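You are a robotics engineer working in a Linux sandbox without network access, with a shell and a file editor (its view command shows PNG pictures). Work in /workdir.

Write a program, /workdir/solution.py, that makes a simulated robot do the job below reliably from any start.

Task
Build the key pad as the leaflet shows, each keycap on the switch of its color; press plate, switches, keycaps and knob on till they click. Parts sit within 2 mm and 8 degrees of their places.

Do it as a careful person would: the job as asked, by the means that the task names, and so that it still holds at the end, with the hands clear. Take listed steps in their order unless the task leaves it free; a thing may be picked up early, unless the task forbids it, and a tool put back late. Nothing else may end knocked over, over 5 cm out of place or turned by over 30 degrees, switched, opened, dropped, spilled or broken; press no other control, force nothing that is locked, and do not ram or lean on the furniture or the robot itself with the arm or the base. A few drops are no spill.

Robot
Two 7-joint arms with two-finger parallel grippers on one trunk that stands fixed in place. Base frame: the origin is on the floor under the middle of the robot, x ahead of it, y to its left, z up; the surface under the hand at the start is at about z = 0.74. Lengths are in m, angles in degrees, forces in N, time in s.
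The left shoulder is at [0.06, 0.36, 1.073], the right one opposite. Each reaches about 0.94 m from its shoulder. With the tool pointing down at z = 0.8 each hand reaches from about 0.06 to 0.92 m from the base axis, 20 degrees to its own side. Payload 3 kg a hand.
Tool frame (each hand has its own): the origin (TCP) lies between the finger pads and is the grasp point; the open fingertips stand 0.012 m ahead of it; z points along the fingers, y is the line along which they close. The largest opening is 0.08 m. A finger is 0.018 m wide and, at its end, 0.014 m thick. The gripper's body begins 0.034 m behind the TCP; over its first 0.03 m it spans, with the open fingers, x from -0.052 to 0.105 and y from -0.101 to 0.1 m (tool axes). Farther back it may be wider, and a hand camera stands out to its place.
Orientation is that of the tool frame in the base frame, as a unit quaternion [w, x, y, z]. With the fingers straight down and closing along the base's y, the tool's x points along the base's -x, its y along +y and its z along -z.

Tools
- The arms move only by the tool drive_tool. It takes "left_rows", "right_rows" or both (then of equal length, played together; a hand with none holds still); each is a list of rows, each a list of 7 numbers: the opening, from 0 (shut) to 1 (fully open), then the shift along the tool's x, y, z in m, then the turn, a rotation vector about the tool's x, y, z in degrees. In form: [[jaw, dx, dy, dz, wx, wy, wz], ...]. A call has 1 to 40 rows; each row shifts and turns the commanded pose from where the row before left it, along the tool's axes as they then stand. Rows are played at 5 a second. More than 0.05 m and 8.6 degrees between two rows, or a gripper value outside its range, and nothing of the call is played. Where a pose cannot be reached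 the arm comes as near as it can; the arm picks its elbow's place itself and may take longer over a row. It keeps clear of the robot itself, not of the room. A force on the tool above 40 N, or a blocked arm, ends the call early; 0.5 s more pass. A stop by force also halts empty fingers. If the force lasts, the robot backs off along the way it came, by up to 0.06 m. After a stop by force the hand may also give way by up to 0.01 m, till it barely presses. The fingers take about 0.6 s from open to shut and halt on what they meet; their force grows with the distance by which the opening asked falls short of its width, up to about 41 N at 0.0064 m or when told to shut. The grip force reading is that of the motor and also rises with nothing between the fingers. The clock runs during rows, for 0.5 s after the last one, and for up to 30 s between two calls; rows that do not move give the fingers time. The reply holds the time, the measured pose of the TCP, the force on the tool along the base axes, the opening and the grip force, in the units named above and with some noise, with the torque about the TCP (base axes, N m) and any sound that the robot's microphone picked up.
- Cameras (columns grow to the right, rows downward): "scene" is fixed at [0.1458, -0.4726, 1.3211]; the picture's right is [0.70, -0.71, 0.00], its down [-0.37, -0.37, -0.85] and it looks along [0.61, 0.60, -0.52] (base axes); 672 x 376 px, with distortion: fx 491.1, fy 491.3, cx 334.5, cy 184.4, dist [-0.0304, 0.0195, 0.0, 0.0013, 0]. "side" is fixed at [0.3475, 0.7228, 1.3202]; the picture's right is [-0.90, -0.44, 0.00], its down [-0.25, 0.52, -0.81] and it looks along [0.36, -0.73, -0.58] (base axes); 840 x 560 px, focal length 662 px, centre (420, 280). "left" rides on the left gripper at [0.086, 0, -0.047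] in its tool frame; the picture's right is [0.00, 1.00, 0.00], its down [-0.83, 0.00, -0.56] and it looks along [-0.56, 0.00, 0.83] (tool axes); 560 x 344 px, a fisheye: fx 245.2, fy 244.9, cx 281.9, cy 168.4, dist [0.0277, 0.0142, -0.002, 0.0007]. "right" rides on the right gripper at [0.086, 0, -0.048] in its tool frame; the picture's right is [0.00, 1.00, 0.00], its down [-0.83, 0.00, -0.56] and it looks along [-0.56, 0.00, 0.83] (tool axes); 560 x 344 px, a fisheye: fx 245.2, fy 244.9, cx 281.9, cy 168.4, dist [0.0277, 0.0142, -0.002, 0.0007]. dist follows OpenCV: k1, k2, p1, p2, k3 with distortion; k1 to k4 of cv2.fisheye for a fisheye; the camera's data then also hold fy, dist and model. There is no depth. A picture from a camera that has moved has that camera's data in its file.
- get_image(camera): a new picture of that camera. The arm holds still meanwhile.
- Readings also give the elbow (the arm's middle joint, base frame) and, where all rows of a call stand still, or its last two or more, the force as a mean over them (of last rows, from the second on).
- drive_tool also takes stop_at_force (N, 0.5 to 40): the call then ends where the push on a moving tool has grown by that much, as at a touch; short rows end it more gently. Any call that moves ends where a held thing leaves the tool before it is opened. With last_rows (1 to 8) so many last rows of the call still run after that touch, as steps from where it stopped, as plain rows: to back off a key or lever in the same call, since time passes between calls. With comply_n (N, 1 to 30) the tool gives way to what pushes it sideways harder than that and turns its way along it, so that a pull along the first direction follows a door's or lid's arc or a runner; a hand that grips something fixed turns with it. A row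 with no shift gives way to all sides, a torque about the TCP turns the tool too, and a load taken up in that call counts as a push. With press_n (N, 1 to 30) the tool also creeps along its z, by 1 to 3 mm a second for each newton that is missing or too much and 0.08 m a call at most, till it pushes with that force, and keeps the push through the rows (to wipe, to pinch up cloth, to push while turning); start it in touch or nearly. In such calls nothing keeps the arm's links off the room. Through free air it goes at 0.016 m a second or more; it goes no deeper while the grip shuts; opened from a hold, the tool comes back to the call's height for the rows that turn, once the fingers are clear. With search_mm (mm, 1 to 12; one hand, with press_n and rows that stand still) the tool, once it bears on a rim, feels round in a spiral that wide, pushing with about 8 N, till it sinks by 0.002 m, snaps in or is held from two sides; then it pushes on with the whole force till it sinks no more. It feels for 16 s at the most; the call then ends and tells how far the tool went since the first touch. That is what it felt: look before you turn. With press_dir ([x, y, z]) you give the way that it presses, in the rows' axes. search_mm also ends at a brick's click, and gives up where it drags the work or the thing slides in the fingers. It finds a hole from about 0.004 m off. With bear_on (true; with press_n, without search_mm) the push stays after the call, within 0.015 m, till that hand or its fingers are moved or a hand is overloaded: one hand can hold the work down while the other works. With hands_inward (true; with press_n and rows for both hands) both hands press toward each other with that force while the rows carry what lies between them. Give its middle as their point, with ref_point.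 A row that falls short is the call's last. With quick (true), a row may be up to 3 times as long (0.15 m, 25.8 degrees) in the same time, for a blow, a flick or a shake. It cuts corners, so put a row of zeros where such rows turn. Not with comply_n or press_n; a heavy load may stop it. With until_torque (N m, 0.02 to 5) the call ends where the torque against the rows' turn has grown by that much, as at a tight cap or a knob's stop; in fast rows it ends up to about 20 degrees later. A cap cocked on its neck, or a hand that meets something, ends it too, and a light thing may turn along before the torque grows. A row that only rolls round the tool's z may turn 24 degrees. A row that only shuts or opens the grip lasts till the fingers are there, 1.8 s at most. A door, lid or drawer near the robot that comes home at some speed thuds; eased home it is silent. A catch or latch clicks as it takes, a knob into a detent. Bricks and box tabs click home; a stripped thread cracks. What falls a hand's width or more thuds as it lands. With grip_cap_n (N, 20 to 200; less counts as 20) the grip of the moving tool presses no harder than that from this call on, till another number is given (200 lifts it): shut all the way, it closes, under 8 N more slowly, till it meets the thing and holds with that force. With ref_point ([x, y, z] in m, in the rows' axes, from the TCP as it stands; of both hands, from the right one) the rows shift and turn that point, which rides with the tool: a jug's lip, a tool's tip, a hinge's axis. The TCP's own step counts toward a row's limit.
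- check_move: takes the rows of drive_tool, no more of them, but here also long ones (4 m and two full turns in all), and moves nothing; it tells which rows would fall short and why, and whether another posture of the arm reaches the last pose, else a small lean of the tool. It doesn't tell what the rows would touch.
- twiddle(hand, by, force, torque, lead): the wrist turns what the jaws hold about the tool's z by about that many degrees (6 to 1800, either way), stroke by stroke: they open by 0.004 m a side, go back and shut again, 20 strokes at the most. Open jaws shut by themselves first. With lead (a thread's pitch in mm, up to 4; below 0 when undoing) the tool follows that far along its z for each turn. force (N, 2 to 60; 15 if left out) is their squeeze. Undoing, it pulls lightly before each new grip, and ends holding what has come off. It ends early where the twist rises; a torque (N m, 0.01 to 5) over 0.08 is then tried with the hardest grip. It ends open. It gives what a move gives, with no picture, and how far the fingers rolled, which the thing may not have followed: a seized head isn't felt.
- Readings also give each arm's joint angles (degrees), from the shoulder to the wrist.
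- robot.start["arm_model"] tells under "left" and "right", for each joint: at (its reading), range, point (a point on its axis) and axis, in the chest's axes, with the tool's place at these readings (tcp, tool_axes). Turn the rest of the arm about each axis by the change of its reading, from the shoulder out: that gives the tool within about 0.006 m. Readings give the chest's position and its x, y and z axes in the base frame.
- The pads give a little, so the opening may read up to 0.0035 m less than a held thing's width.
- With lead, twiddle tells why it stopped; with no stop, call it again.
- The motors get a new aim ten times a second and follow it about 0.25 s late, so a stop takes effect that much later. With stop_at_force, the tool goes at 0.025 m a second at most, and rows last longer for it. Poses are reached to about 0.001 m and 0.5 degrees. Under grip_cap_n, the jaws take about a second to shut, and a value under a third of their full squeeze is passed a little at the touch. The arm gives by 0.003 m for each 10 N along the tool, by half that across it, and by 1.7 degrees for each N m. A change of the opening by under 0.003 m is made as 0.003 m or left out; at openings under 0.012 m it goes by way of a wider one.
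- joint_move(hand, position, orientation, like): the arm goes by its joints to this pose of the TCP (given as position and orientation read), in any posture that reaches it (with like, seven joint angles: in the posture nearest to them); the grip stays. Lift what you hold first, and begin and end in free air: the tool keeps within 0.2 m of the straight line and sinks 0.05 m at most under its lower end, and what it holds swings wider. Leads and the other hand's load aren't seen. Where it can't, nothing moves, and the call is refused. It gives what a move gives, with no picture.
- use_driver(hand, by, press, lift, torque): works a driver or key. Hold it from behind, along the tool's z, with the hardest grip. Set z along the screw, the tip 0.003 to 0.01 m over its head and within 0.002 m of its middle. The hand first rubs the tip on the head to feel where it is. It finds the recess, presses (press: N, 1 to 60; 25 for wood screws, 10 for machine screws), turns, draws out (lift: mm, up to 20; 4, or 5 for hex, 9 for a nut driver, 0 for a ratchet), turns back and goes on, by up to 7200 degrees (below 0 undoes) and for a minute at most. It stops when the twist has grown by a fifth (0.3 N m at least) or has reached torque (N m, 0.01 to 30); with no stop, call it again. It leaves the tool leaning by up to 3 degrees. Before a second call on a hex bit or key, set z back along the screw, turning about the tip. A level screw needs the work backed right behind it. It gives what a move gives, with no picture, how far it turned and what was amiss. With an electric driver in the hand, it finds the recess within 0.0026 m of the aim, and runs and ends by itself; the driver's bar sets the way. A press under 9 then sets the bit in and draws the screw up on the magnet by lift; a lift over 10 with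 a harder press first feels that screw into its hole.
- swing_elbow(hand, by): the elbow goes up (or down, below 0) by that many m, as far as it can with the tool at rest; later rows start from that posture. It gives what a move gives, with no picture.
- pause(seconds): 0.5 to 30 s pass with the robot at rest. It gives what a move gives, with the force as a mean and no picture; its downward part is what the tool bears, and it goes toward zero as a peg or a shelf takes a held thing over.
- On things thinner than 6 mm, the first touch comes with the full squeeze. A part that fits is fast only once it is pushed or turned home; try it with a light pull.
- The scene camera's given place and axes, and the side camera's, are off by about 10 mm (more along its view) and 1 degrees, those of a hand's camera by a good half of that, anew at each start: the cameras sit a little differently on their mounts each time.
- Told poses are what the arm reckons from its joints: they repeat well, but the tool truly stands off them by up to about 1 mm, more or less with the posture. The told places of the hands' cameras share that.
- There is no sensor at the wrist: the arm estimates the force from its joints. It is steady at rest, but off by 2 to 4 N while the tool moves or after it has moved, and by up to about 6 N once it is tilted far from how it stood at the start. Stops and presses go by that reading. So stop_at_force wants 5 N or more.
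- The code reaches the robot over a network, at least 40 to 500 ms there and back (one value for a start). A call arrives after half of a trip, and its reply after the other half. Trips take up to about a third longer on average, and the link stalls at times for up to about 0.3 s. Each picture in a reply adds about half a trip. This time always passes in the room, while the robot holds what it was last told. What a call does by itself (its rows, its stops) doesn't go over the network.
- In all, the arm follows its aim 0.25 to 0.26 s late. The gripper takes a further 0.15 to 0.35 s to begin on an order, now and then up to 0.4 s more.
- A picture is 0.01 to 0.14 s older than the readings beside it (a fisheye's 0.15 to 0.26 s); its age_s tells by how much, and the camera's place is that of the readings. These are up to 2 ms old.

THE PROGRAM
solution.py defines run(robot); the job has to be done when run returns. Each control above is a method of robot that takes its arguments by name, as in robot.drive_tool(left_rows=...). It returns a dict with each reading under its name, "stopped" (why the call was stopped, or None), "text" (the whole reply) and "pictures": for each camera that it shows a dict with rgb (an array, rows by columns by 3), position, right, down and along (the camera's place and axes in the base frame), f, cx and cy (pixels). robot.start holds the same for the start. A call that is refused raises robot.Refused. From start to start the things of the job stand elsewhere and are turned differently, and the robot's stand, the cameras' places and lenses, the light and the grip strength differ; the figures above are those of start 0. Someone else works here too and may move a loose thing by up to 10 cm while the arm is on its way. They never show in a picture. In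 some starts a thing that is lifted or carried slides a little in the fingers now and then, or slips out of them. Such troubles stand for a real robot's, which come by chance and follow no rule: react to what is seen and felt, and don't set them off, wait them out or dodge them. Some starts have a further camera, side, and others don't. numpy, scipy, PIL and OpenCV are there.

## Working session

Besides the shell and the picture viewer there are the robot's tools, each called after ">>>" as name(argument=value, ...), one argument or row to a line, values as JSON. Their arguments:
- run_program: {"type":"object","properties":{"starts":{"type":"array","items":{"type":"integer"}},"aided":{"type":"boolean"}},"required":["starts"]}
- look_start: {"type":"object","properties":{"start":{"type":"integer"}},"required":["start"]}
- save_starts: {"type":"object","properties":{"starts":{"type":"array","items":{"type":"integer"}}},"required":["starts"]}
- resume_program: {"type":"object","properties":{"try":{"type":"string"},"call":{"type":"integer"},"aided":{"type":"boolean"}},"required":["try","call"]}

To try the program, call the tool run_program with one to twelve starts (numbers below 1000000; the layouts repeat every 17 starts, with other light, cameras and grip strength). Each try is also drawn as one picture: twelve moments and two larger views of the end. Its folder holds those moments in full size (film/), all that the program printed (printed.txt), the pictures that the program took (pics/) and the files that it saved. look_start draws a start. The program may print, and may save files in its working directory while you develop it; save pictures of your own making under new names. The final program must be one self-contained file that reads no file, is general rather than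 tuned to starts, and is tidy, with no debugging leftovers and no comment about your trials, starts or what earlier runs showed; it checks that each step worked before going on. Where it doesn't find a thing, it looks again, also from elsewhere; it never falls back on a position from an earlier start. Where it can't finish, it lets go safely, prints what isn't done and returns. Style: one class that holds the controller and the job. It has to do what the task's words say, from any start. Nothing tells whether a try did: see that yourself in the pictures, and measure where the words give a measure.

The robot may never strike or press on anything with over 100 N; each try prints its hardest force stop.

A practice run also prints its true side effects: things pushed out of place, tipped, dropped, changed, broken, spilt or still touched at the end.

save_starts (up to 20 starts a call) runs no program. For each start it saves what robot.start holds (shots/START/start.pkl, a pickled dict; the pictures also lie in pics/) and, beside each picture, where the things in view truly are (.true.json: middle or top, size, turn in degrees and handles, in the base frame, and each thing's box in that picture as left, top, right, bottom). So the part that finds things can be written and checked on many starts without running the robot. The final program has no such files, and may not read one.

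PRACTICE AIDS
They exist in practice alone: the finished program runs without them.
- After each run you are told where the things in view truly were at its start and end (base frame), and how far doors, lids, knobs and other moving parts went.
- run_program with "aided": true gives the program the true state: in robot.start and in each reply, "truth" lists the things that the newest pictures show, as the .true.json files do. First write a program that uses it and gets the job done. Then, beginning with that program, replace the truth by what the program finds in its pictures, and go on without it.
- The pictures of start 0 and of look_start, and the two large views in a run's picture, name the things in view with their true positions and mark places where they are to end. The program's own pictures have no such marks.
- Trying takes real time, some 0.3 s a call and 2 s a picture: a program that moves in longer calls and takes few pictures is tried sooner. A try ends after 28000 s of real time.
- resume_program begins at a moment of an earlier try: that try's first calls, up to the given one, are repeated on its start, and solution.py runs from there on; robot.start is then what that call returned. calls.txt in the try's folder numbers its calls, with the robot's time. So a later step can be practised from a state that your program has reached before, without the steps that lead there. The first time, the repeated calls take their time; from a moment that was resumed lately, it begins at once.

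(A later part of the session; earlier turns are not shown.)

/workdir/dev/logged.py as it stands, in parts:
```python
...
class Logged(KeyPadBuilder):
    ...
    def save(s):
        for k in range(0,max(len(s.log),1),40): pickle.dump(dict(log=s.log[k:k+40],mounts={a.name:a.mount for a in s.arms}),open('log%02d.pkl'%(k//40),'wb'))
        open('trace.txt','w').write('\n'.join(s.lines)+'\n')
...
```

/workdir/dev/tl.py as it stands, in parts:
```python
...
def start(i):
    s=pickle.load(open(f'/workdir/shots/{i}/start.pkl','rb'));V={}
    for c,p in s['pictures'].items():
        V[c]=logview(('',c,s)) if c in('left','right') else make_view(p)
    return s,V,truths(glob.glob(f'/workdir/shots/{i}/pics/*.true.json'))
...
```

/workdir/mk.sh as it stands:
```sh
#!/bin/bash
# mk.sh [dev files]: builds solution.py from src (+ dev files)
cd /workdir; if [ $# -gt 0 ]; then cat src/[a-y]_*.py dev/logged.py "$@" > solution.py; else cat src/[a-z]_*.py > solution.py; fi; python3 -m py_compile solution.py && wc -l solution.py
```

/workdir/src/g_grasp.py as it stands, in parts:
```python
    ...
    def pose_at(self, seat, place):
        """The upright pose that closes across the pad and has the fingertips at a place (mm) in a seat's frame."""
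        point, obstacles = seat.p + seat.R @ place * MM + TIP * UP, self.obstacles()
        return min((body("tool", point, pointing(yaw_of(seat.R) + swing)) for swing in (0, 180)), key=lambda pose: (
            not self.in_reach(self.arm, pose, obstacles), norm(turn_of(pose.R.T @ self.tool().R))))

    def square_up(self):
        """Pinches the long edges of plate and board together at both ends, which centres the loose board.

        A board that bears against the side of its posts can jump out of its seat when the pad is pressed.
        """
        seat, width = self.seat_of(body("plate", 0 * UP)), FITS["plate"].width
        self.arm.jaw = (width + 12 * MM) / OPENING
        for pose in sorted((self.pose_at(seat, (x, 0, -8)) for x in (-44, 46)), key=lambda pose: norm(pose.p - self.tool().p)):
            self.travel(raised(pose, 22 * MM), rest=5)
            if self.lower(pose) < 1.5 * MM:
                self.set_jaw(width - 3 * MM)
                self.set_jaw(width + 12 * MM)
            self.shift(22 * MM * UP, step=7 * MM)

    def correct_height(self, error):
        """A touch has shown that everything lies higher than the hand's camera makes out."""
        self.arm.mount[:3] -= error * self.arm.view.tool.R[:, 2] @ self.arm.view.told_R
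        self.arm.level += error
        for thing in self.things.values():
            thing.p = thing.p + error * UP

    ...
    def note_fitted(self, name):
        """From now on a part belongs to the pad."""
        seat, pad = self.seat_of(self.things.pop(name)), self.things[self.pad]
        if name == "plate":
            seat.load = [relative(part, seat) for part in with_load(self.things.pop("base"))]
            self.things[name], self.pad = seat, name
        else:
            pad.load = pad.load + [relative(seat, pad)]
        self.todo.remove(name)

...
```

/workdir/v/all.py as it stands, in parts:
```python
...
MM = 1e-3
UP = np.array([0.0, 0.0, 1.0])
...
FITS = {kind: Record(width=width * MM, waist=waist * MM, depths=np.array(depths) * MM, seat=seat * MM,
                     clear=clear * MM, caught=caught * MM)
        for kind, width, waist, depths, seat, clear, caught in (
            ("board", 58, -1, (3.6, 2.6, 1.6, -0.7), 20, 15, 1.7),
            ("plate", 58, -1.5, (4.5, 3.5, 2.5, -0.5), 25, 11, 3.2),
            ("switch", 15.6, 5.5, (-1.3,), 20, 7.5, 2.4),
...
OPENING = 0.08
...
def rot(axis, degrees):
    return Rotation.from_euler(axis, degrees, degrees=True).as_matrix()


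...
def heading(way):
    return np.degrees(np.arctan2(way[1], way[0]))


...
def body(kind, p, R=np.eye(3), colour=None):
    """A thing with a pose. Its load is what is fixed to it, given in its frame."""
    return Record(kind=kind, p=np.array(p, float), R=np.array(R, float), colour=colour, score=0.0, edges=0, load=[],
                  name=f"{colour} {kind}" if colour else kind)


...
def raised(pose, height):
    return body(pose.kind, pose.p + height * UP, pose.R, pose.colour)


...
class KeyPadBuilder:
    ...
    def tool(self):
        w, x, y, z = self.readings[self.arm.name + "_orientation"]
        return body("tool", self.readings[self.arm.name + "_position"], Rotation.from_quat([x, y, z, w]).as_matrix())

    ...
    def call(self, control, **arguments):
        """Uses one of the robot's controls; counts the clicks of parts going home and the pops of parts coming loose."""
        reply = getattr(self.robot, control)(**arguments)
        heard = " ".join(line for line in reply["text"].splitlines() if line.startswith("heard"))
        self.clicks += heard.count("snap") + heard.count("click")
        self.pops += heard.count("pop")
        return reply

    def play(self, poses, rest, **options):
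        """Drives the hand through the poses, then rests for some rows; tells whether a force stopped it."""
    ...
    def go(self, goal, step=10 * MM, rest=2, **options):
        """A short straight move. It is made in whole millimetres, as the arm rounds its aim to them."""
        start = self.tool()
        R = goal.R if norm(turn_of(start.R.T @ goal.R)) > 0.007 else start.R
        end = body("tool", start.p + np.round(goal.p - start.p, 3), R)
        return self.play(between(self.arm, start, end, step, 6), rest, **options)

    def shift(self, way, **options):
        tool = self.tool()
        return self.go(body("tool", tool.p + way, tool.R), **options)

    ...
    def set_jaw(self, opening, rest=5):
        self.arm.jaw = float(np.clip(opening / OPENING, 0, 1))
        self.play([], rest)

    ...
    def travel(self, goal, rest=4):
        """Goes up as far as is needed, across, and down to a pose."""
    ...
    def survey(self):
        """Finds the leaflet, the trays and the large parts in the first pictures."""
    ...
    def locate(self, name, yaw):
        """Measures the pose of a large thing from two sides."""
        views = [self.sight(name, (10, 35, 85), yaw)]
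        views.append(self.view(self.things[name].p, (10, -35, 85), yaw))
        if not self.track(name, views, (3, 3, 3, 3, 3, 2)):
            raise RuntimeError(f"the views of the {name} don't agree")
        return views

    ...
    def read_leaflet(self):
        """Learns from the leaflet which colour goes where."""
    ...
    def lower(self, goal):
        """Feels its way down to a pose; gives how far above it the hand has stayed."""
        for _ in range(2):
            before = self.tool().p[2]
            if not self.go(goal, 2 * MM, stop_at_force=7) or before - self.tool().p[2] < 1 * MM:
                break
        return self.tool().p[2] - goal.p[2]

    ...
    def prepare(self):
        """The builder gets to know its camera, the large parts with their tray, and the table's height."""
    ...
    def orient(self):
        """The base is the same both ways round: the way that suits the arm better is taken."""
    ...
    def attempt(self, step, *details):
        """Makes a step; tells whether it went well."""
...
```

```bash
cd /workdir
python3 - <<'E'
import re
p='/workdir/src/g_grasp.py';s=open(p).read()
a=s.index('    def square_up');b=s.index('    def correct_height')
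s=s[:a]+s[b:]
s=s.replace('''        if name == "plate":
            self.square_up()
''','')
open(p,'w').write(s)
E
cat > dev/x53.py <<'E'
def boff(s):
    T=s.truth;return (np.array(T['board']['centre'])-T['base']['centre'])@rot('z',T['board']['yaw'])*1e3
def bad(s):
    s.call('get_image',camera=s.arm.name);return boff(s)[2]<15.5
def run(robot):
    s=Logged(robot);N=Counter();c=s.chance=np.random.default_rng(int(robot.start['left_position'][0]*1e5))
    try:
        s.survey();s.prepare();s.read_leaflet();s.orient()
        s.todo=["board","plate"]+[f"{c} switch" for c in s.colours]
        while 'plate' in s.todo and s.robot.n<250: s.attempt(s.advance,s.todo[0])
        for k in range(200):
            if s.readings['t']>2500: print('no glitch');break
            if k%10==0:
                s.shift(20*MM*UP);s.locate('plate',heading(s.things['plate'].p-s.arm.shoulder))
                if bad(s): print('GLITCH before',k);break
            skew=(k//2)%2;fast=int(c.integers(2))
            pose=s.pose_at(s.things['plate'],(c.uniform(-50,22),c.uniform(-1,1),0))
            if skew: pose.R=pose.R@rot('z',c.choice([-20,20]))@rot('y',c.choice([-6,6]))@rot('x',c.choice([-4,4]))
            s.arm.jaw=0
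            if k%10==0: s.travel(raised(pose,22*MM),rest=6)
            s.go(raised(pose,6*MM),rest=3)
            s.shift(-9*MM*UP,step=(1+fast)*MM,stop_at_force=6);t=s.tool();where='lower'
            if not s.pops:
                s.shift(2*MM*UP);t=s.tool()
                seq=[-1,-4,-4,-1,2]*8 if fast else [0,-1,-2,-3,-2,-1,0,1]*5
                for j in range(2):
                    where='taps';N[skew,fast]+=8 if fast else 5
                    if s.play([raised(t,z*MM) for z in seq],0) or s.pops: break
            s.go(raised(t,6*MM),rest=1)
            if bad(s): print('GLITCH block',k,'skew',skew,'fast',fast,where,'pops',s.pops,boff(s).round(1));break
            if s.pops: print('pop only',k,skew,fast);s.pops=0
    except Exception: traceback.print_exc(limit=-2)
    finally: s.save();print(dict(N))
E
./mk.sh dev/x53.py
```

```text
2002 solution.py
```

>>> run_program(
  starts=[0,2,8,13,16,17,19,25,33,26],
  aided=true,
)

```text
start 0: the program ran to its end; ended at 2526 s after 828 calls; force stops 0; side effects: none; picture: runs/072_start0/film.png
truly, at the start (base frame, m): pad base middle [0.651, 0.102, 0.754], turned -152.0 degrees; pad circuit board middle [0.735, 0.304, 0.768], turned -105.0 degrees; switch plate middle [0.643, 0.328, 0.757], turned -105.0 degrees; red switch middle [0.648, -0.072, 0.752], turned 47.0 degrees; yellow switch middle [0.737, -0.028, 0.752], turned -27.0 degrees; blue switch middle [0.882, -0.189, 0.748], turned 142.0 degrees; green switch middle [0.65, -0.033, 0.752], turned -176.0 degrees; orange switch middle [0.684, -0.037, 0.752], turned -94.0 degrees; purple switch middle [0.574, -0.118, 0.748], turned -18.0 degrees; red keycap middle [0.76, -0.09, 0.749], turned 170.0 degrees; yellow keycap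 middle [0.762, -0.125, 0.749], turned -90.0 degrees; blue keycap middle [0.736, -0.167, 0.749], turned 76.0 degrees; green keycap middle [0.662, -0.123, 0.749], turned -113.0 degrees; orange keycap middle [0.647, -0.166, 0.749], turned 104.0 degrees; purple keycap middle [0.722, -0.124, 0.749], turned -35.0 degrees; volume knob middle [0.616, -0.126, 0.752], turned -19.0 degrees
truly, at the end (base frame, m): pad base middle [0.655, 0.1, 0.754], turned -153.0 degrees; pad circuit board middle [0.655, 0.1, 0.77], turned -152.0 degrees; switch plate middle [0.655, 0.1, 0.763], turned -153.0 degrees; red switch middle [0.648, -0.072, 0.752], turned 47.0 degrees; yellow switch middle [0.737, -0.028, 0.752], turned -27.0 degrees; blue switch middle [0.882, -0.189, 0.748], turned 142.0 degrees; green switch middle [0.65, -0.033, 0.752], turned -176.0 degrees; orange switch middle [0.684, -0.037, 0.752], turned -94.0 degrees; purple switch middle [0.574, -0.118, 0.748], turned -18.0 degrees; red keycap middle [0.76, -0.09, 0.749], turned 170.0 degrees; yellow keycap middle [0.762, -0.125, 0.749], turned -90.0 degrees; blue keycap middle [0.736, -0.167, 0.749], turned 76.0 degrees; green keycap middle [0.662, -0.123, 0.749], turned -113.0 degrees; orange keycap middle [0.647, -0.166, 0.749], turned 104.0 degrees; purple keycap middle [0.722, -0.124, 0.749], turned -35.0 degrees; volume knob middle [0.616, -0.126, 0.752], turned -19.0 degrees
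no glitch
{(0, 0): 200, (0, 1): 416, (1, 1): 384, (1, 0): 210}

start 2: the program ran to its end; ended at 2507 s after 772 calls; force stops 0; side effects: none; picture: runs/072_start2/film.png
truly, at the start (base frame, m): pad base middle [0.667, 0.123, 0.754], turned -30.0 degrees; pad circuit board middle [0.745, 0.308, 0.767], turned 49.0 degrees; switch plate middle [0.64, 0.329, 0.757], turned -91.0 degrees; red switch middle [0.8, 0.004, 0.748], turned -34.0 degrees; yellow switch middle [0.639, -0.155, 0.752], turned 155.0 degrees; blue switch middle [0.805, -0.185, 0.748], turned 155.0 degrees; green switch middle [0.595, -0.055, 0.752], turned 2.0 degrees; orange switch middle [0.606, -0.104, 0.752], turned 84.0 degrees; purple switch middle [0.72, -0.129, 0.752], turned 122.0 degrees; red keycap middle [0.602, -0.155, 0.749], turned -9.0 degrees; yellow keycap middle [0.776, -0.144, 0.749], turned 27.0 degrees; blue keycap middle [0.781, -0.038, 0.749], turned 0.0 degrees; green keycap middle [0.659, -0.033, 0.749], turned -125.0 degrees; orange keycap middle [0.808, -0.087, 0.745], turned -3.0 degrees; purple keycap middle [0.725, -0.048, 0.749], turned 89.0 degrees; volume knob middle [0.657, -0.108, 0.752], turned -114.0 degrees
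truly, at the end (base frame, m): pad base middle [0.67, 0.122, 0.754], turned -30.0 degrees; pad circuit board middle [0.67, 0.122, 0.77], turned -30.0 degrees; switch plate middle [0.67, 0.122, 0.763], turned -30.0 degrees; red switch middle [0.8, 0.004, 0.748], turned -34.0 degrees; yellow switch middle [0.639, -0.155, 0.752], turned 155.0 degrees; blue switch middle [0.805, -0.185, 0.748], turned 155.0 degrees; green switch middle [0.595, -0.055, 0.752], turned 2.0 degrees; orange switch middle [0.606, -0.104, 0.752], turned 84.0 degrees; purple switch middle [0.72, -0.129, 0.752], turned 122.0 degrees; red keycap middle [0.602, -0.155, 0.749], turned -9.0 degrees; yellow keycap middle [0.776, -0.144, 0.749], turned 27.0 degrees; blue keycap middle [0.781, -0.038, 0.749], turned 0.0 degrees; green keycap middle [0.659, -0.033, 0.749], turned -125.0 degrees; orange keycap middle [0.808, -0.087, 0.745], turned -3.0 degrees; purple keycap middle [0.725, -0.048, 0.749], turned 89.0 degrees; volume knob middle [0.657, -0.108, 0.752], turned -114.0 degrees
no glitch
{(0, 1): 384, (0, 0): 200, (1, 0): 280, (1, 1): 224}

start 8: the program ran to its end; ended at 2510 s after 824 calls; force stops 0; side effects: none; picture: runs/072_start8/film.png
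truly, at the start (base frame, m): pad base middle [0.67, -0.168, 0.754], turned -34.0 degrees; pad circuit board middle [0.604, -0.359, 0.768], turned 94.0 degrees; switch plate middle [0.699, -0.352, 0.757], turned 94.0 degrees; red switch middle [0.726, 0.031, 0.752], turned -69.0 degrees; yellow switch middle [0.574, 0.025, 0.752], turned 60.0 degrees; blue switch middle [0.606, 0.12, 0.752], turned -3.0 degrees; green switch middle [0.735, -0.013, 0.752], turned 90.0 degrees; orange switch middle [0.704, 0.066, 0.752], turned -27.0 degrees; purple switch middle [0.706, 0.113, 0.752], turned 121.0 degrees; red keycap middle [0.743, 0.118, 0.749], turned 129.0 degrees; yellow keycap middle [0.675, -0.027, 0.749], turned -36.0 degrees; blue keycap middle [0.588, -0.013, 0.749], turned 90.0 degrees; green keycap middle [0.772, -0.055, 0.745], turned 94.0 degrees; orange keycap middle [0.683, 0.013, 0.749], turned 51.0 degrees; purple keycap middle [0.636, -0.013, 0.749], turned 90.0 degrees; volume knob middle [0.72, -0.071, 0.748], turned -58.0 degrees
truly, at the end (base frame, m): pad base middle [0.681, -0.159, 0.754], turned -34.0 degrees; pad circuit board middle [0.681, -0.159, 0.77], turned -34.0 degrees; switch plate middle [0.681, -0.159, 0.763], turned -34.0 degrees; red switch middle [0.726, 0.031, 0.752], turned -69.0 degrees; yellow switch middle [0.574, 0.025, 0.752], turned 60.0 degrees; blue switch middle [0.606, 0.12, 0.752], turned -3.0 degrees; green switch middle [0.735, -0.013, 0.752], turned 90.0 degrees; orange switch middle [0.704, 0.066, 0.752], turned -27.0 degrees; purple switch middle [0.706, 0.113, 0.752], turned 121.0 degrees; red keycap middle [0.743, 0.118, 0.749], turned 129.0 degrees; yellow keycap middle [0.675, -0.027, 0.749],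 turned -36.0 degrees; blue keycap middle [0.588, -0.013, 0.749], turned 90.0 degrees; green keycap middle [0.772, -0.055, 0.745], turned 94.0 degrees; orange keycap middle [0.683, 0.013, 0.749], turned 51.0 degrees; purple keycap middle [0.636, -0.013, 0.749], turned 90.0 degrees; volume knob middle [0.72, -0.071, 0.748], turned -58.0 degrees
77 plate has slipped out of the fingers.
103 plate has slipped out of the fingers.
no glitch
{(0, 1): 416, (1, 0): 180, (0, 0): 170, (1, 1): 384}

start 13: the program ran to its end; ended at 2509 s after 818 calls; force stops 0; side effects: none; picture: runs/072_start13/film.png
truly, at the start (base frame, m): pad base middle [0.698, -0.241, 0.754], turned 159.0 degrees; pad circuit board middle [0.651, -0.433, 0.766], turned 173.0 degrees; switch plate middle [0.759, -0.415, 0.757], turned 91.0 degrees; red switch middle [0.789, -0.028, 0.752], turned 178.0 degrees; yellow switch middle [0.785, 0.025, 0.752], turned 90.0 degrees; blue switch middle [0.598, -0.101, 0.748], turned -38.0 degrees; green switch middle [0.696, -0.013, 0.752], turned -177.0 degrees; orange switch middle [0.755, -0.068, 0.752], turned -66.0 degrees; purple switch middle [0.748, 0.069, 0.752], turned 2.0 degrees; red keycap middle [0.638, -0.026, 0.749], turned 72.0 degrees; yellow keycap middle [0.625, 0.057, 0.749], turned -94.0 degrees; blue keycap middle [0.638, -0.063, 0.749], turned 90.0 degrees; green keycap middle [0.79, 0.061, 0.749], turned -155.0 degrees; orange keycap middle [0.797, -0.072, 0.749], turned -21.0 degrees; purple keycap middle [0.686, -0.063, 0.749], turned 90.0 degrees; volume knob middle [0.749, -0.021, 0.752], turned -176.0 degrees
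truly, at the end (base frame, m): pad base middle [0.703, -0.24, 0.754], turned 158.0 degrees; pad circuit board middle [0.703, -0.24, 0.77], turned -22.0 degrees; switch plate middle [0.703, -0.24, 0.763], turned -22.0 degrees; red switch middle [0.789, -0.028, 0.752], turned 178.0 degrees; yellow switch middle [0.785, 0.025, 0.752], turned 90.0 degrees; blue switch middle [0.598, -0.101, 0.748], turned -38.0 degrees; green switch middle [0.696, -0.013, 0.752], turned -177.0 degrees; orange switch middle [0.755, -0.068, 0.752], turned -66.0 degrees; purple switch middle [0.748, 0.069, 0.752], turned 2.0 degrees; red keycap middle [0.638, -0.026, 0.749], turned 72.0 degrees; yellow keycap middle [0.625, 0.057, 0.749], turned -94.0 degrees; blue keycap middle [0.638, -0.063, 0.749], turned 90.0 degrees; green keycap middle [0.79, 0.061, 0.749], turned -155.0 degrees; orange keycap middle [0.797, -0.072, 0.749], turned -21.0 degrees; purple keycap middle [0.686, -0.063, 0.749], turned 90.0 degrees; volume knob middle [0.749, -0.021, 0.752], turned -176.0 degrees
no glitch
{(0, 1): 400, (1, 0): 210, (1, 1): 384, (0, 0): 210}

start 16: the program ran to its end; ended at 2508 s after 818 calls; force stops 0; side effects: none; picture: runs/072_start16/film.png
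truly, at the start (base frame, m): pad base middle [0.669, -0.141, 0.754], turned -172.0 degrees; pad circuit board middle [0.592, -0.442, 0.765], turned 26.0 degrees; switch plate middle [0.703, -0.368, 0.757], turned 87.0 degrees; red switch middle [0.657, 0.069, 0.752], turned -11.0 degrees; yellow switch middle [0.545, 0.089, 0.749], turned -105.0 degrees; blue switch middle [0.739, 0.032, 0.752], turned 36.0 degrees; green switch middle [0.622, 0.117, 0.752], turned -77.0 degrees; orange switch middle [0.701, -0.025, 0.752], turned -42.0 degrees; purple switch middle [0.718, 0.145, 0.749], turned 106.0 degrees; red keycap middle [0.603, 0.065, 0.749], turned -5.0 degrees; yellow keycap middle [0.741, 0.077, 0.749], turned 21.0 degrees; blue keycap middle [0.631, 0.025, 0.749], turned -61.0 degrees; green keycap middle [0.64, -0.028, 0.749], turned -38.0 degrees; orange keycap middle [0.658, 0.119, 0.749], turned 72.0 degrees; purple keycap middle [0.545, 0.011, 0.745], turned -1.0 degrees; volume knob middle [0.695, 0.078, 0.752], turned -107.0 degrees
truly, at the end (base frame, m): pad base middle [0.674, -0.139, 0.754], turned -172.0 degrees; pad circuit board middle [0.675, -0.138, 0.77], turned -172.0 degrees; switch plate middle [0.674, -0.139, 0.763], turned -172.0 degrees; red switch middle [0.657, 0.069, 0.752], turned -11.0 degrees; yellow switch middle [0.545, 0.089, 0.749], turned -105.0 degrees; blue switch middle [0.739, 0.032, 0.752], turned 36.0 degrees; green switch middle [0.622, 0.117, 0.752], turned -77.0 degrees; orange switch middle [0.701, -0.025, 0.752], turned -42.0 degrees; purple switch middle [0.718, 0.145, 0.749], turned 106.0 degrees; red keycap middle [0.603, 0.065, 0.749], turned -5.0 degrees; yellow keycap middle [0.741, 0.077,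 0.749], turned 21.0 degrees; blue keycap middle [0.631, 0.025, 0.749], turned -61.0 degrees; green keycap middle [0.64, -0.028, 0.749], turned -38.0 degrees; orange keycap middle [0.658, 0.119, 0.749], turned 72.0 degrees; purple keycap middle [0.545, 0.011, 0.745], turned -1.0 degrees; volume knob middle [0.695, 0.078, 0.752], turned -107.0 degrees
44 board has slipped out of the fingers.
no glitch
{(0, 1): 384, (1, 1): 352, (0, 0): 220, (1, 0): 220}

start 17: the program ran to its end; ended at 37 s after 20 calls; force stops 0; side effects: none; picture: runs/072_start17/film.png
truly, at the start (base frame, m): pad base middle [0.651, 0.103, 0.754], turned -152.0 degrees; pad circuit board middle [0.734, 0.304, 0.768], turned -105.0 degrees; switch plate middle [0.643, 0.329, 0.757], turned -105.0 degrees; red switch middle [0.648, -0.072, 0.752], turned 47.0 degrees; yellow switch middle [0.737, -0.028, 0.752], turned -27.0 degrees; blue switch middle [0.882, -0.189, 0.748], turned 142.0 degrees; green switch middle [0.65, -0.033, 0.752], turned -176.0 degrees; orange switch middle [0.684, -0.037, 0.752], turned -94.0 degrees; purple switch middle [0.574, -0.118, 0.748], turned -18.0 degrees; red keycap middle [0.76, -0.09, 0.749], turned 170.0 degrees; yellow keycap middle [0.762, -0.125, 0.749], turned -90.0 degrees; blue keycap middle [0.736, -0.167, 0.749], turned 76.0 degrees; green keycap middle [0.662, -0.123, 0.749], turned -113.0 degrees; orange keycap middle [0.647, -0.166, 0.749], turned 104.0 degrees; purple keycap middle [0.722, -0.124, 0.749], turned -35.0 degrees; volume knob middle [0.616, -0.126, 0.752], turned -19.0 degrees
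truly, at the end (base frame, m): pad base middle [0.651, 0.103, 0.754], turned -152.0 degrees; pad circuit board middle [0.734, 0.304, 0.768], turned -105.0 degrees; switch plate middle [0.643, 0.329, 0.757], turned -105.0 degrees; red switch middle [0.648, -0.072, 0.752], turned 47.0 degrees; yellow switch middle [0.737, -0.028, 0.752], turned -27.0 degrees; blue switch middle [0.882, -0.189, 0.748], turned 142.0 degrees; green switch middle [0.65, -0.033, 0.752], turned -176.0 degrees; orange switch middle [0.684, -0.037, 0.752], turned -94.0 degrees; purple switch middle [0.574, -0.118, 0.748], turned -18.0 degrees; red keycap middle [0.76, -0.09, 0.749], turned 170.0 degrees; yellow keycap middle [0.762, -0.125, 0.749], turned -90.0 degrees; blue keycap middle [0.736, -0.167, 0.749], turned 76.0 degrees; green keycap middle [0.662, -0.123, 0.749], turned -113.0 degrees; orange keycap middle [0.647, -0.166, 0.749], turned 104.0 degrees; purple keycap middle [0.722, -0.124, 0.749], turned -35.0 degrees; volume knob middle [0.616, -0.126, 0.752], turned -19.0 degrees
Traceback (most recent call last):
  File "solution.py", line 1956, in g
    try: r=f(s,*a,**k)
           ~^^^^^^^^^^
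  File "solution.py", line 1157, in calibrate
    raise RuntimeError(f"the views of the {name} don't agree")
RuntimeError: the views of the plate don't agree
{}

start 19: the program ran to its end; ended at 2503 s after 764 calls; force stops 0; side effects: none; picture: runs/072_start19/film.png
truly, at the start (base frame, m): pad base middle [0.667, 0.123, 0.754], turned -30.0 degrees; pad circuit board middle [0.745, 0.308, 0.767], turned 49.0 degrees; switch plate middle [0.64, 0.329, 0.757], turned -91.0 degrees; red switch middle [0.8, 0.004, 0.748], turned -34.0 degrees; yellow switch middle [0.639, -0.155, 0.752], turned 155.0 degrees; blue switch middle [0.805, -0.185, 0.748], turned 155.0 degrees; green switch middle [0.595, -0.055, 0.752], turned 2.0 degrees; orange switch middle [0.606, -0.104, 0.752], turned 84.0 degrees; purple switch middle [0.72, -0.129, 0.752], turned 122.0 degrees; red keycap middle [0.602, -0.155, 0.749], turned -9.0 degrees; yellow keycap middle [0.776, -0.144, 0.749], turned 27.0 degrees; blue keycap middle [0.781, -0.038, 0.749], turned 0.0 degrees; green keycap middle [0.659, -0.033, 0.749], turned -125.0 degrees; orange keycap middle [0.808, -0.087, 0.745], turned -3.0 degrees; purple keycap middle [0.725, -0.048, 0.749], turned 89.0 degrees; volume knob middle [0.657, -0.108, 0.752], turned -114.0 degrees
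truly, at the end (base frame, m): pad base middle [0.67, 0.121, 0.754], turned -30.0 degrees; pad circuit board middle [0.671, 0.121, 0.77], turned -30.0 degrees; switch plate middle [0.67, 0.121, 0.763], turned -30.0 degrees; red switch middle [0.8, 0.004, 0.748], turned -34.0 degrees; yellow switch middle [0.639, -0.155, 0.752], turned 155.0 degrees; blue switch middle [0.805, -0.185, 0.748], turned 155.0 degrees; green switch middle [0.595, -0.055, 0.752], turned 2.0 degrees; orange switch middle [0.606, -0.104, 0.752], turned 84.0 degrees; purple switch middle [0.72, -0.129, 0.752], turned 122.0 degrees; red keycap middle [0.602, -0.155, 0.749], turned -9.0 degrees; yellow keycap middle [0.776, -0.144, 0.749], turned 27.0 degrees; blue keycap middle [0.781, -0.038, 0.749], turned 0.0 degrees; green keycap middle [0.659, -0.033, 0.749], turned -125.0 degrees; orange keycap middle [0.808, -0.087, 0.745], turned -3.0 degrees; purple keycap middle [0.725, -0.048, 0.749], turned 89.0 degrees; volume knob middle [0.657, -0.108, 0.752], turned -114.0 degrees
no glitch
{(0, 0): 250, (1, 1): 272, (1, 0): 250, (0, 1): 288}

start 25: the program ran to its end; ended at 2510 s after 819 calls; force stops 0; side effects: none; picture: runs/072_start25/film.png
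truly, at the start (base frame, m): pad base middle [0.67, -0.168, 0.754], turned -34.0 degrees; pad circuit board middle [0.604, -0.359, 0.768], turned 94.0 degrees; switch plate middle [0.699, -0.352, 0.757], turned 94.0 degrees; red switch middle [0.726, 0.031, 0.752], turned -69.0 degrees; yellow switch middle [0.574, 0.025, 0.752], turned 60.0 degrees; blue switch middle [0.606, 0.12, 0.752], turned -3.0 degrees; green switch middle [0.735, -0.013, 0.752], turned 90.0 degrees; orange switch middle [0.704, 0.066, 0.752], turned -27.0 degrees; purple switch middle [0.706, 0.113, 0.752], turned 121.0 degrees; red keycap middle [0.743, 0.118, 0.749], turned 129.0 degrees; yellow keycap middle [0.675, -0.027, 0.749], turned -36.0 degrees; blue keycap middle [0.588, -0.013, 0.749], turned 90.0 degrees; green keycap middle [0.772, -0.055, 0.745], turned 94.0 degrees; orange keycap middle [0.683, 0.013, 0.749], turned 51.0 degrees; purple keycap middle [0.636, -0.013, 0.749], turned 90.0 degrees; volume knob middle [0.72, -0.071, 0.748], turned -58.0 degrees
truly, at the end (base frame, m): pad base middle [0.675, -0.167, 0.754], turned -34.0 degrees; pad circuit board middle [0.675, -0.167, 0.77], turned -34.0 degrees; switch plate middle [0.675, -0.167, 0.763], turned -34.0 degrees; red switch middle [0.726, 0.031, 0.752], turned -69.0 degrees; yellow switch middle [0.574, 0.025, 0.752], turned 60.0 degrees; blue switch middle [0.606, 0.12, 0.752], turned -3.0 degrees; green switch middle [0.735, -0.013, 0.752], turned 90.0 degrees; orange switch middle [0.704, 0.066, 0.752], turned -27.0 degrees; purple switch middle [0.706, 0.113, 0.752], turned 121.0 degrees; red keycap middle [0.743, 0.118, 0.749], turned 129.0 degrees; yellow keycap middle [0.675, -0.027, 0.749],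 turned -36.0 degrees; blue keycap middle [0.588, -0.013, 0.749], turned 90.0 degrees; green keycap middle [0.772, -0.055, 0.745], turned 94.0 degrees; orange keycap middle [0.683, 0.013, 0.749], turned 51.0 degrees; purple keycap middle [0.636, -0.013, 0.749], turned 90.0 degrees; volume knob middle [0.72, -0.071, 0.748], turned -58.0 degrees
89 plate doesn't go in.
no glitch
{(0, 0): 220, (0, 1): 352, (1, 0): 200, (1, 1): 368}

start 33: the program ran to its end; ended at 2522 s after 745 calls; force stops 0; side effects: none; picture: runs/072_start33/film.png
truly, at the start (base frame, m): pad base middle [0.669, -0.141, 0.754], turned -172.0 degrees; pad circuit board middle [0.591, -0.442, 0.765], turned 26.0 degrees; switch plate middle [0.703, -0.369, 0.757], turned 87.0 degrees; red switch middle [0.657, 0.069, 0.752], turned -11.0 degrees; yellow switch middle [0.545, 0.089, 0.749], turned -105.0 degrees; blue switch middle [0.739, 0.032, 0.752], turned 36.0 degrees; green switch middle [0.622, 0.117, 0.752], turned -77.0 degrees; orange switch middle [0.701, -0.025, 0.752], turned -42.0 degrees; purple switch middle [0.718, 0.145, 0.749], turned 106.0 degrees; red keycap middle [0.603, 0.065, 0.749], turned -5.0 degrees; yellow keycap middle [0.741, 0.077, 0.749], turned 21.0 degrees; blue keycap middle [0.631, 0.025, 0.749], turned -61.0 degrees; green keycap middle [0.64, -0.028, 0.749], turned -38.0 degrees; orange keycap middle [0.658, 0.119, 0.749], turned 72.0 degrees; purple keycap middle [0.545, 0.011, 0.745], turned -1.0 degrees; volume knob middle [0.695, 0.078, 0.752], turned -107.0 degrees
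truly, at the end (base frame, m): pad base middle [0.674, -0.139, 0.754], turned -172.0 degrees; pad circuit board middle [0.674, -0.139, 0.77], turned -172.0 degrees; switch plate middle [0.674, -0.139, 0.763], turned -172.0 degrees; red switch middle [0.657, 0.069, 0.752], turned -11.0 degrees; yellow switch middle [0.545, 0.089, 0.749], turned -105.0 degrees; blue switch middle [0.739, 0.032, 0.752], turned 36.0 degrees; green switch middle [0.622, 0.117, 0.752], turned -77.0 degrees; orange switch middle [0.701, -0.025, 0.752], turned -42.0 degrees; purple switch middle [0.718, 0.145, 0.749], turned 106.0 degrees; red keycap middle [0.603, 0.065, 0.749], turned -5.0 degrees; yellow keycap middle [0.741, 0.077, 0.749], turned 21.0 degrees; blue keycap middle [0.631, 0.025, 0.749], turned -61.0 degrees; green keycap middle [0.64, -0.028, 0.749], turned -38.0 degrees; orange keycap middle [0.658, 0.119, 0.749], turned 72.0 degrees; purple keycap middle [0.545, 0.011, 0.745], turned -1.0 degrees; volume knob middle [0.695, 0.078, 0.752], turned -107.0 degrees
no glitch
{(0, 1): 336, (1, 0): 170, (0, 0): 200, (1, 1): 368}

start 26: the program ran to its end; ended at 2516 s after 836 calls; force stops 0; side effects: none; picture: runs/072_start26/film.png
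truly, at the start (base frame, m): pad base middle [0.714, -0.223, 0.754], turned -90.0 degrees; pad circuit board middle [0.667, -0.479, 0.767], turned 55.0 degrees; switch plate middle [0.758, -0.416, 0.757], turned 89.0 degrees; red switch middle [0.737, -0.019, 0.752], turned 90.0 degrees; yellow switch middle [0.642, 0.055, 0.752], turned -91.0 degrees; blue switch middle [0.78, -0.017, 0.752], turned 8.0 degrees; green switch middle [0.73, 0.014, 0.752], turned 70.0 degrees; orange switch middle [0.826, 0.077, 0.749], turned 54.0 degrees; purple switch middle [0.746, 0.07, 0.752], turned 141.0 degrees; red keycap middle [0.686, -0.019, 0.749], turned 90.0 degrees; yellow keycap middle [0.768, 0.021, 0.749], turned 92.0 degrees; blue keycap middle [0.638, -0.063, 0.749], turned 90.0 degrees; green keycap middle [0.791, -0.078, 0.749], turned 23.0 degrees; orange keycap middle [0.686, 0.025, 0.749], turned 90.0 degrees; purple keycap middle [0.725, -0.08, 0.749], turned 62.0 degrees; volume knob middle [0.71, 0.063, 0.752], turned 90.0 degrees
truly, at the end (base frame, m): pad base middle [0.719, -0.221, 0.754], turned -89.0 degrees; pad circuit board middle [0.719, -0.221, 0.77], turned 91.0 degrees; switch plate middle [0.719, -0.221, 0.763], turned 91.0 degrees; red switch middle [0.737, -0.019, 0.752], turned 90.0 degrees; yellow switch middle [0.642, 0.055, 0.752], turned -91.0 degrees; blue switch middle [0.78, -0.017, 0.752], turned 8.0 degrees; green switch middle [0.73, 0.014, 0.752], turned 70.0 degrees; orange switch middle [0.826, 0.077, 0.749], turned 54.0 degrees; purple switch middle [0.746, 0.07, 0.752], turned 141.0 degrees; red keycap middle [0.686, -0.019, 0.749], turned 90.0 degrees; yellow keycap middle [0.768, 0.021, 0.749], turned 92.0 degrees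; blue keycap middle [0.638, -0.063, 0.749], turned 90.0 degrees; green keycap middle [0.791, -0.078, 0.749], turned 23.0 degrees; orange keycap middle [0.686, 0.025, 0.749], turned 90.0 degrees; purple keycap middle [0.725, -0.08, 0.749], turned 62.0 degrees; volume knob middle [0.71, 0.063, 0.752], turned 90.0 degrees
no glitch
{(0, 1): 400, (1, 1): 384, (1, 0): 210, (0, 0): 210}
```

```bash
cd /workdir; grep -n "def finger_boxes" -A14 src/d_space.py
cat > dev/x54.py <<'E'
def boff(s):
    T=s.truth;return (np.array(T['board']['centre'])-T['base']['centre'])@rot('z',T['board']['yaw'])*1e3
def loc(s):
    s.locate('plate',heading(s.things['plate'].p-s.arm.shoulder));return boff(s)[2]<15.5
def square(s):
    seat,width=s.things['plate'],FITS['plate'].width
    s.arm.jaw=(width+12*MM)/OPENING
    for x in(46,-44):
        pose=s.pose_at(seat,(x,0,-8));s.travel(raised(pose,22*MM),rest=4)
        if s.go(pose,4*MM): s.shift(2*MM*UP)
        s.set_jaw(width-3*MM,3);s.set_jaw(width+12*MM,3);s.shift(22*MM*UP,step=8*MM)
def flush(s):
    pad=s.things['plate'];s.arm.jaw=0
    for side in(1,-1):
        pose=s.pose_at(pad,(side*80,0,-8));s.travel(raised(pose,22*MM),rest=5)
        if s.go(pose,4*MM): s.shift(2*MM*UP)
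        way=-side*pad.R[:,0];t=s.tool()
        s.play([body('tool',t.p+way*k*MM,t.R) for k in(2,3,4,5,6,7,8,8,8,5,3,3)]+[body('tool',t.p+way*3*MM+z*MM*UP,t.R) for z in(6,14,22)],1)
        pad.p=pad.p+way*3*MM
def nudge(s,a):
    pad=s.things['plate'];way=pad.R@rot('z',a)[:,0]
    pose=s.pose_at(pad,(46,0,9));s.arm.jaw=.2
    s.travel(raised(pose,25*MM),rest=5);s.go(pose,4*MM);s.set_jaw(0,3);s.shift(way*3*MM,step=MM);s.set_jaw(.016,3);s.shift(25*MM*UP)
def taps(s,x):
    pose=s.pose_at(s.things['plate'],(x,0,0))
    s.arm.jaw=0;s.travel(raised(pose,20*MM),rest=5);s.go(raised(pose,4*MM));s.lower(raised(pose,-3*MM));s.shift(2*MM*UP)
    t=s.tool();s.play([raised(t,z*MM) for z in[-2,-4,-6,-8,-8,-5,-2,1,2]*4+[8,16,24]],0)
def run(robot):
    s=Logged(robot);N=Counter()
    try:
        s.survey();any(s.attempt(s.prepare) for _ in range(3));s.read_leaflet();s.orient()
        s.todo=["board","plate"]+[f"{c} switch" for c in s.colours]
        while 'plate' in s.todo and s.robot.n<250: s.attempt(s.advance,s.todo[0])
        if loc(s): print('GLITCH at plate');return
        for k in range(26):
            a=(135,315,225,45)[k%4];T=k<12
            nudge(s,a);p1=s.pops
            if loc(s): print('GLITCH at nudge',k,a,boff(s).round(1));return
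            if T: flush(s)
            p2=s.pops;square(s);p3=s.pops;taps(s,(-39,-13,13)[k%3])
            if loc(s): print('GLITCH block',k,'T' if T else 'C',a,'pops',p1,p2,p3,s.pops,boff(s).round(1));return
            if s.pops: print('pop only',k);s.pops=0
        print('no glitch')
    except Exception: traceback.print_exc(limit=-2)
    finally: s.save()
E
./mk.sh dev/x54.py
```

```text
12:def finger_boxes(tool, narrow, wide):
13-    """The room that the fingers take between two openings."""
14-    a, b = narrow / 2 / MM, wide / 2 / MM
15-    return [box(tool, (-w, s * (a + inner), z0), (w, s * (b + outer), z1)) for s in (-1, 1)
16-            for w, inner, outer, z0, z1 in ((9, 0, 14, -8, TIP / MM), (11, 4, 30, -40, -6))]
17-
18-
19-def clearance(boxes, obstacles, far=30 * MM):
20-    """The least gap between some boxes and a stack of others, below 0 where they overlap."""
21-    (pa, Ra, ha), (pb, Rb, hb) = stack(boxes), obstacles
22-    outside = np.abs(np.einsum("nmi,mij->nmj", pa[:, None] - pb, Rb)) - hb
23-    i, j = np.nonzero(norm(np.maximum(outside, 0)) - norm(ha)[:, None] < far)
24-    if not len(i):
25-        return far
26-    a, b = Ra[i].transpose(0, 2, 1), Rb[j].transpose(0, 2, 1)
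2014 solution.py
```

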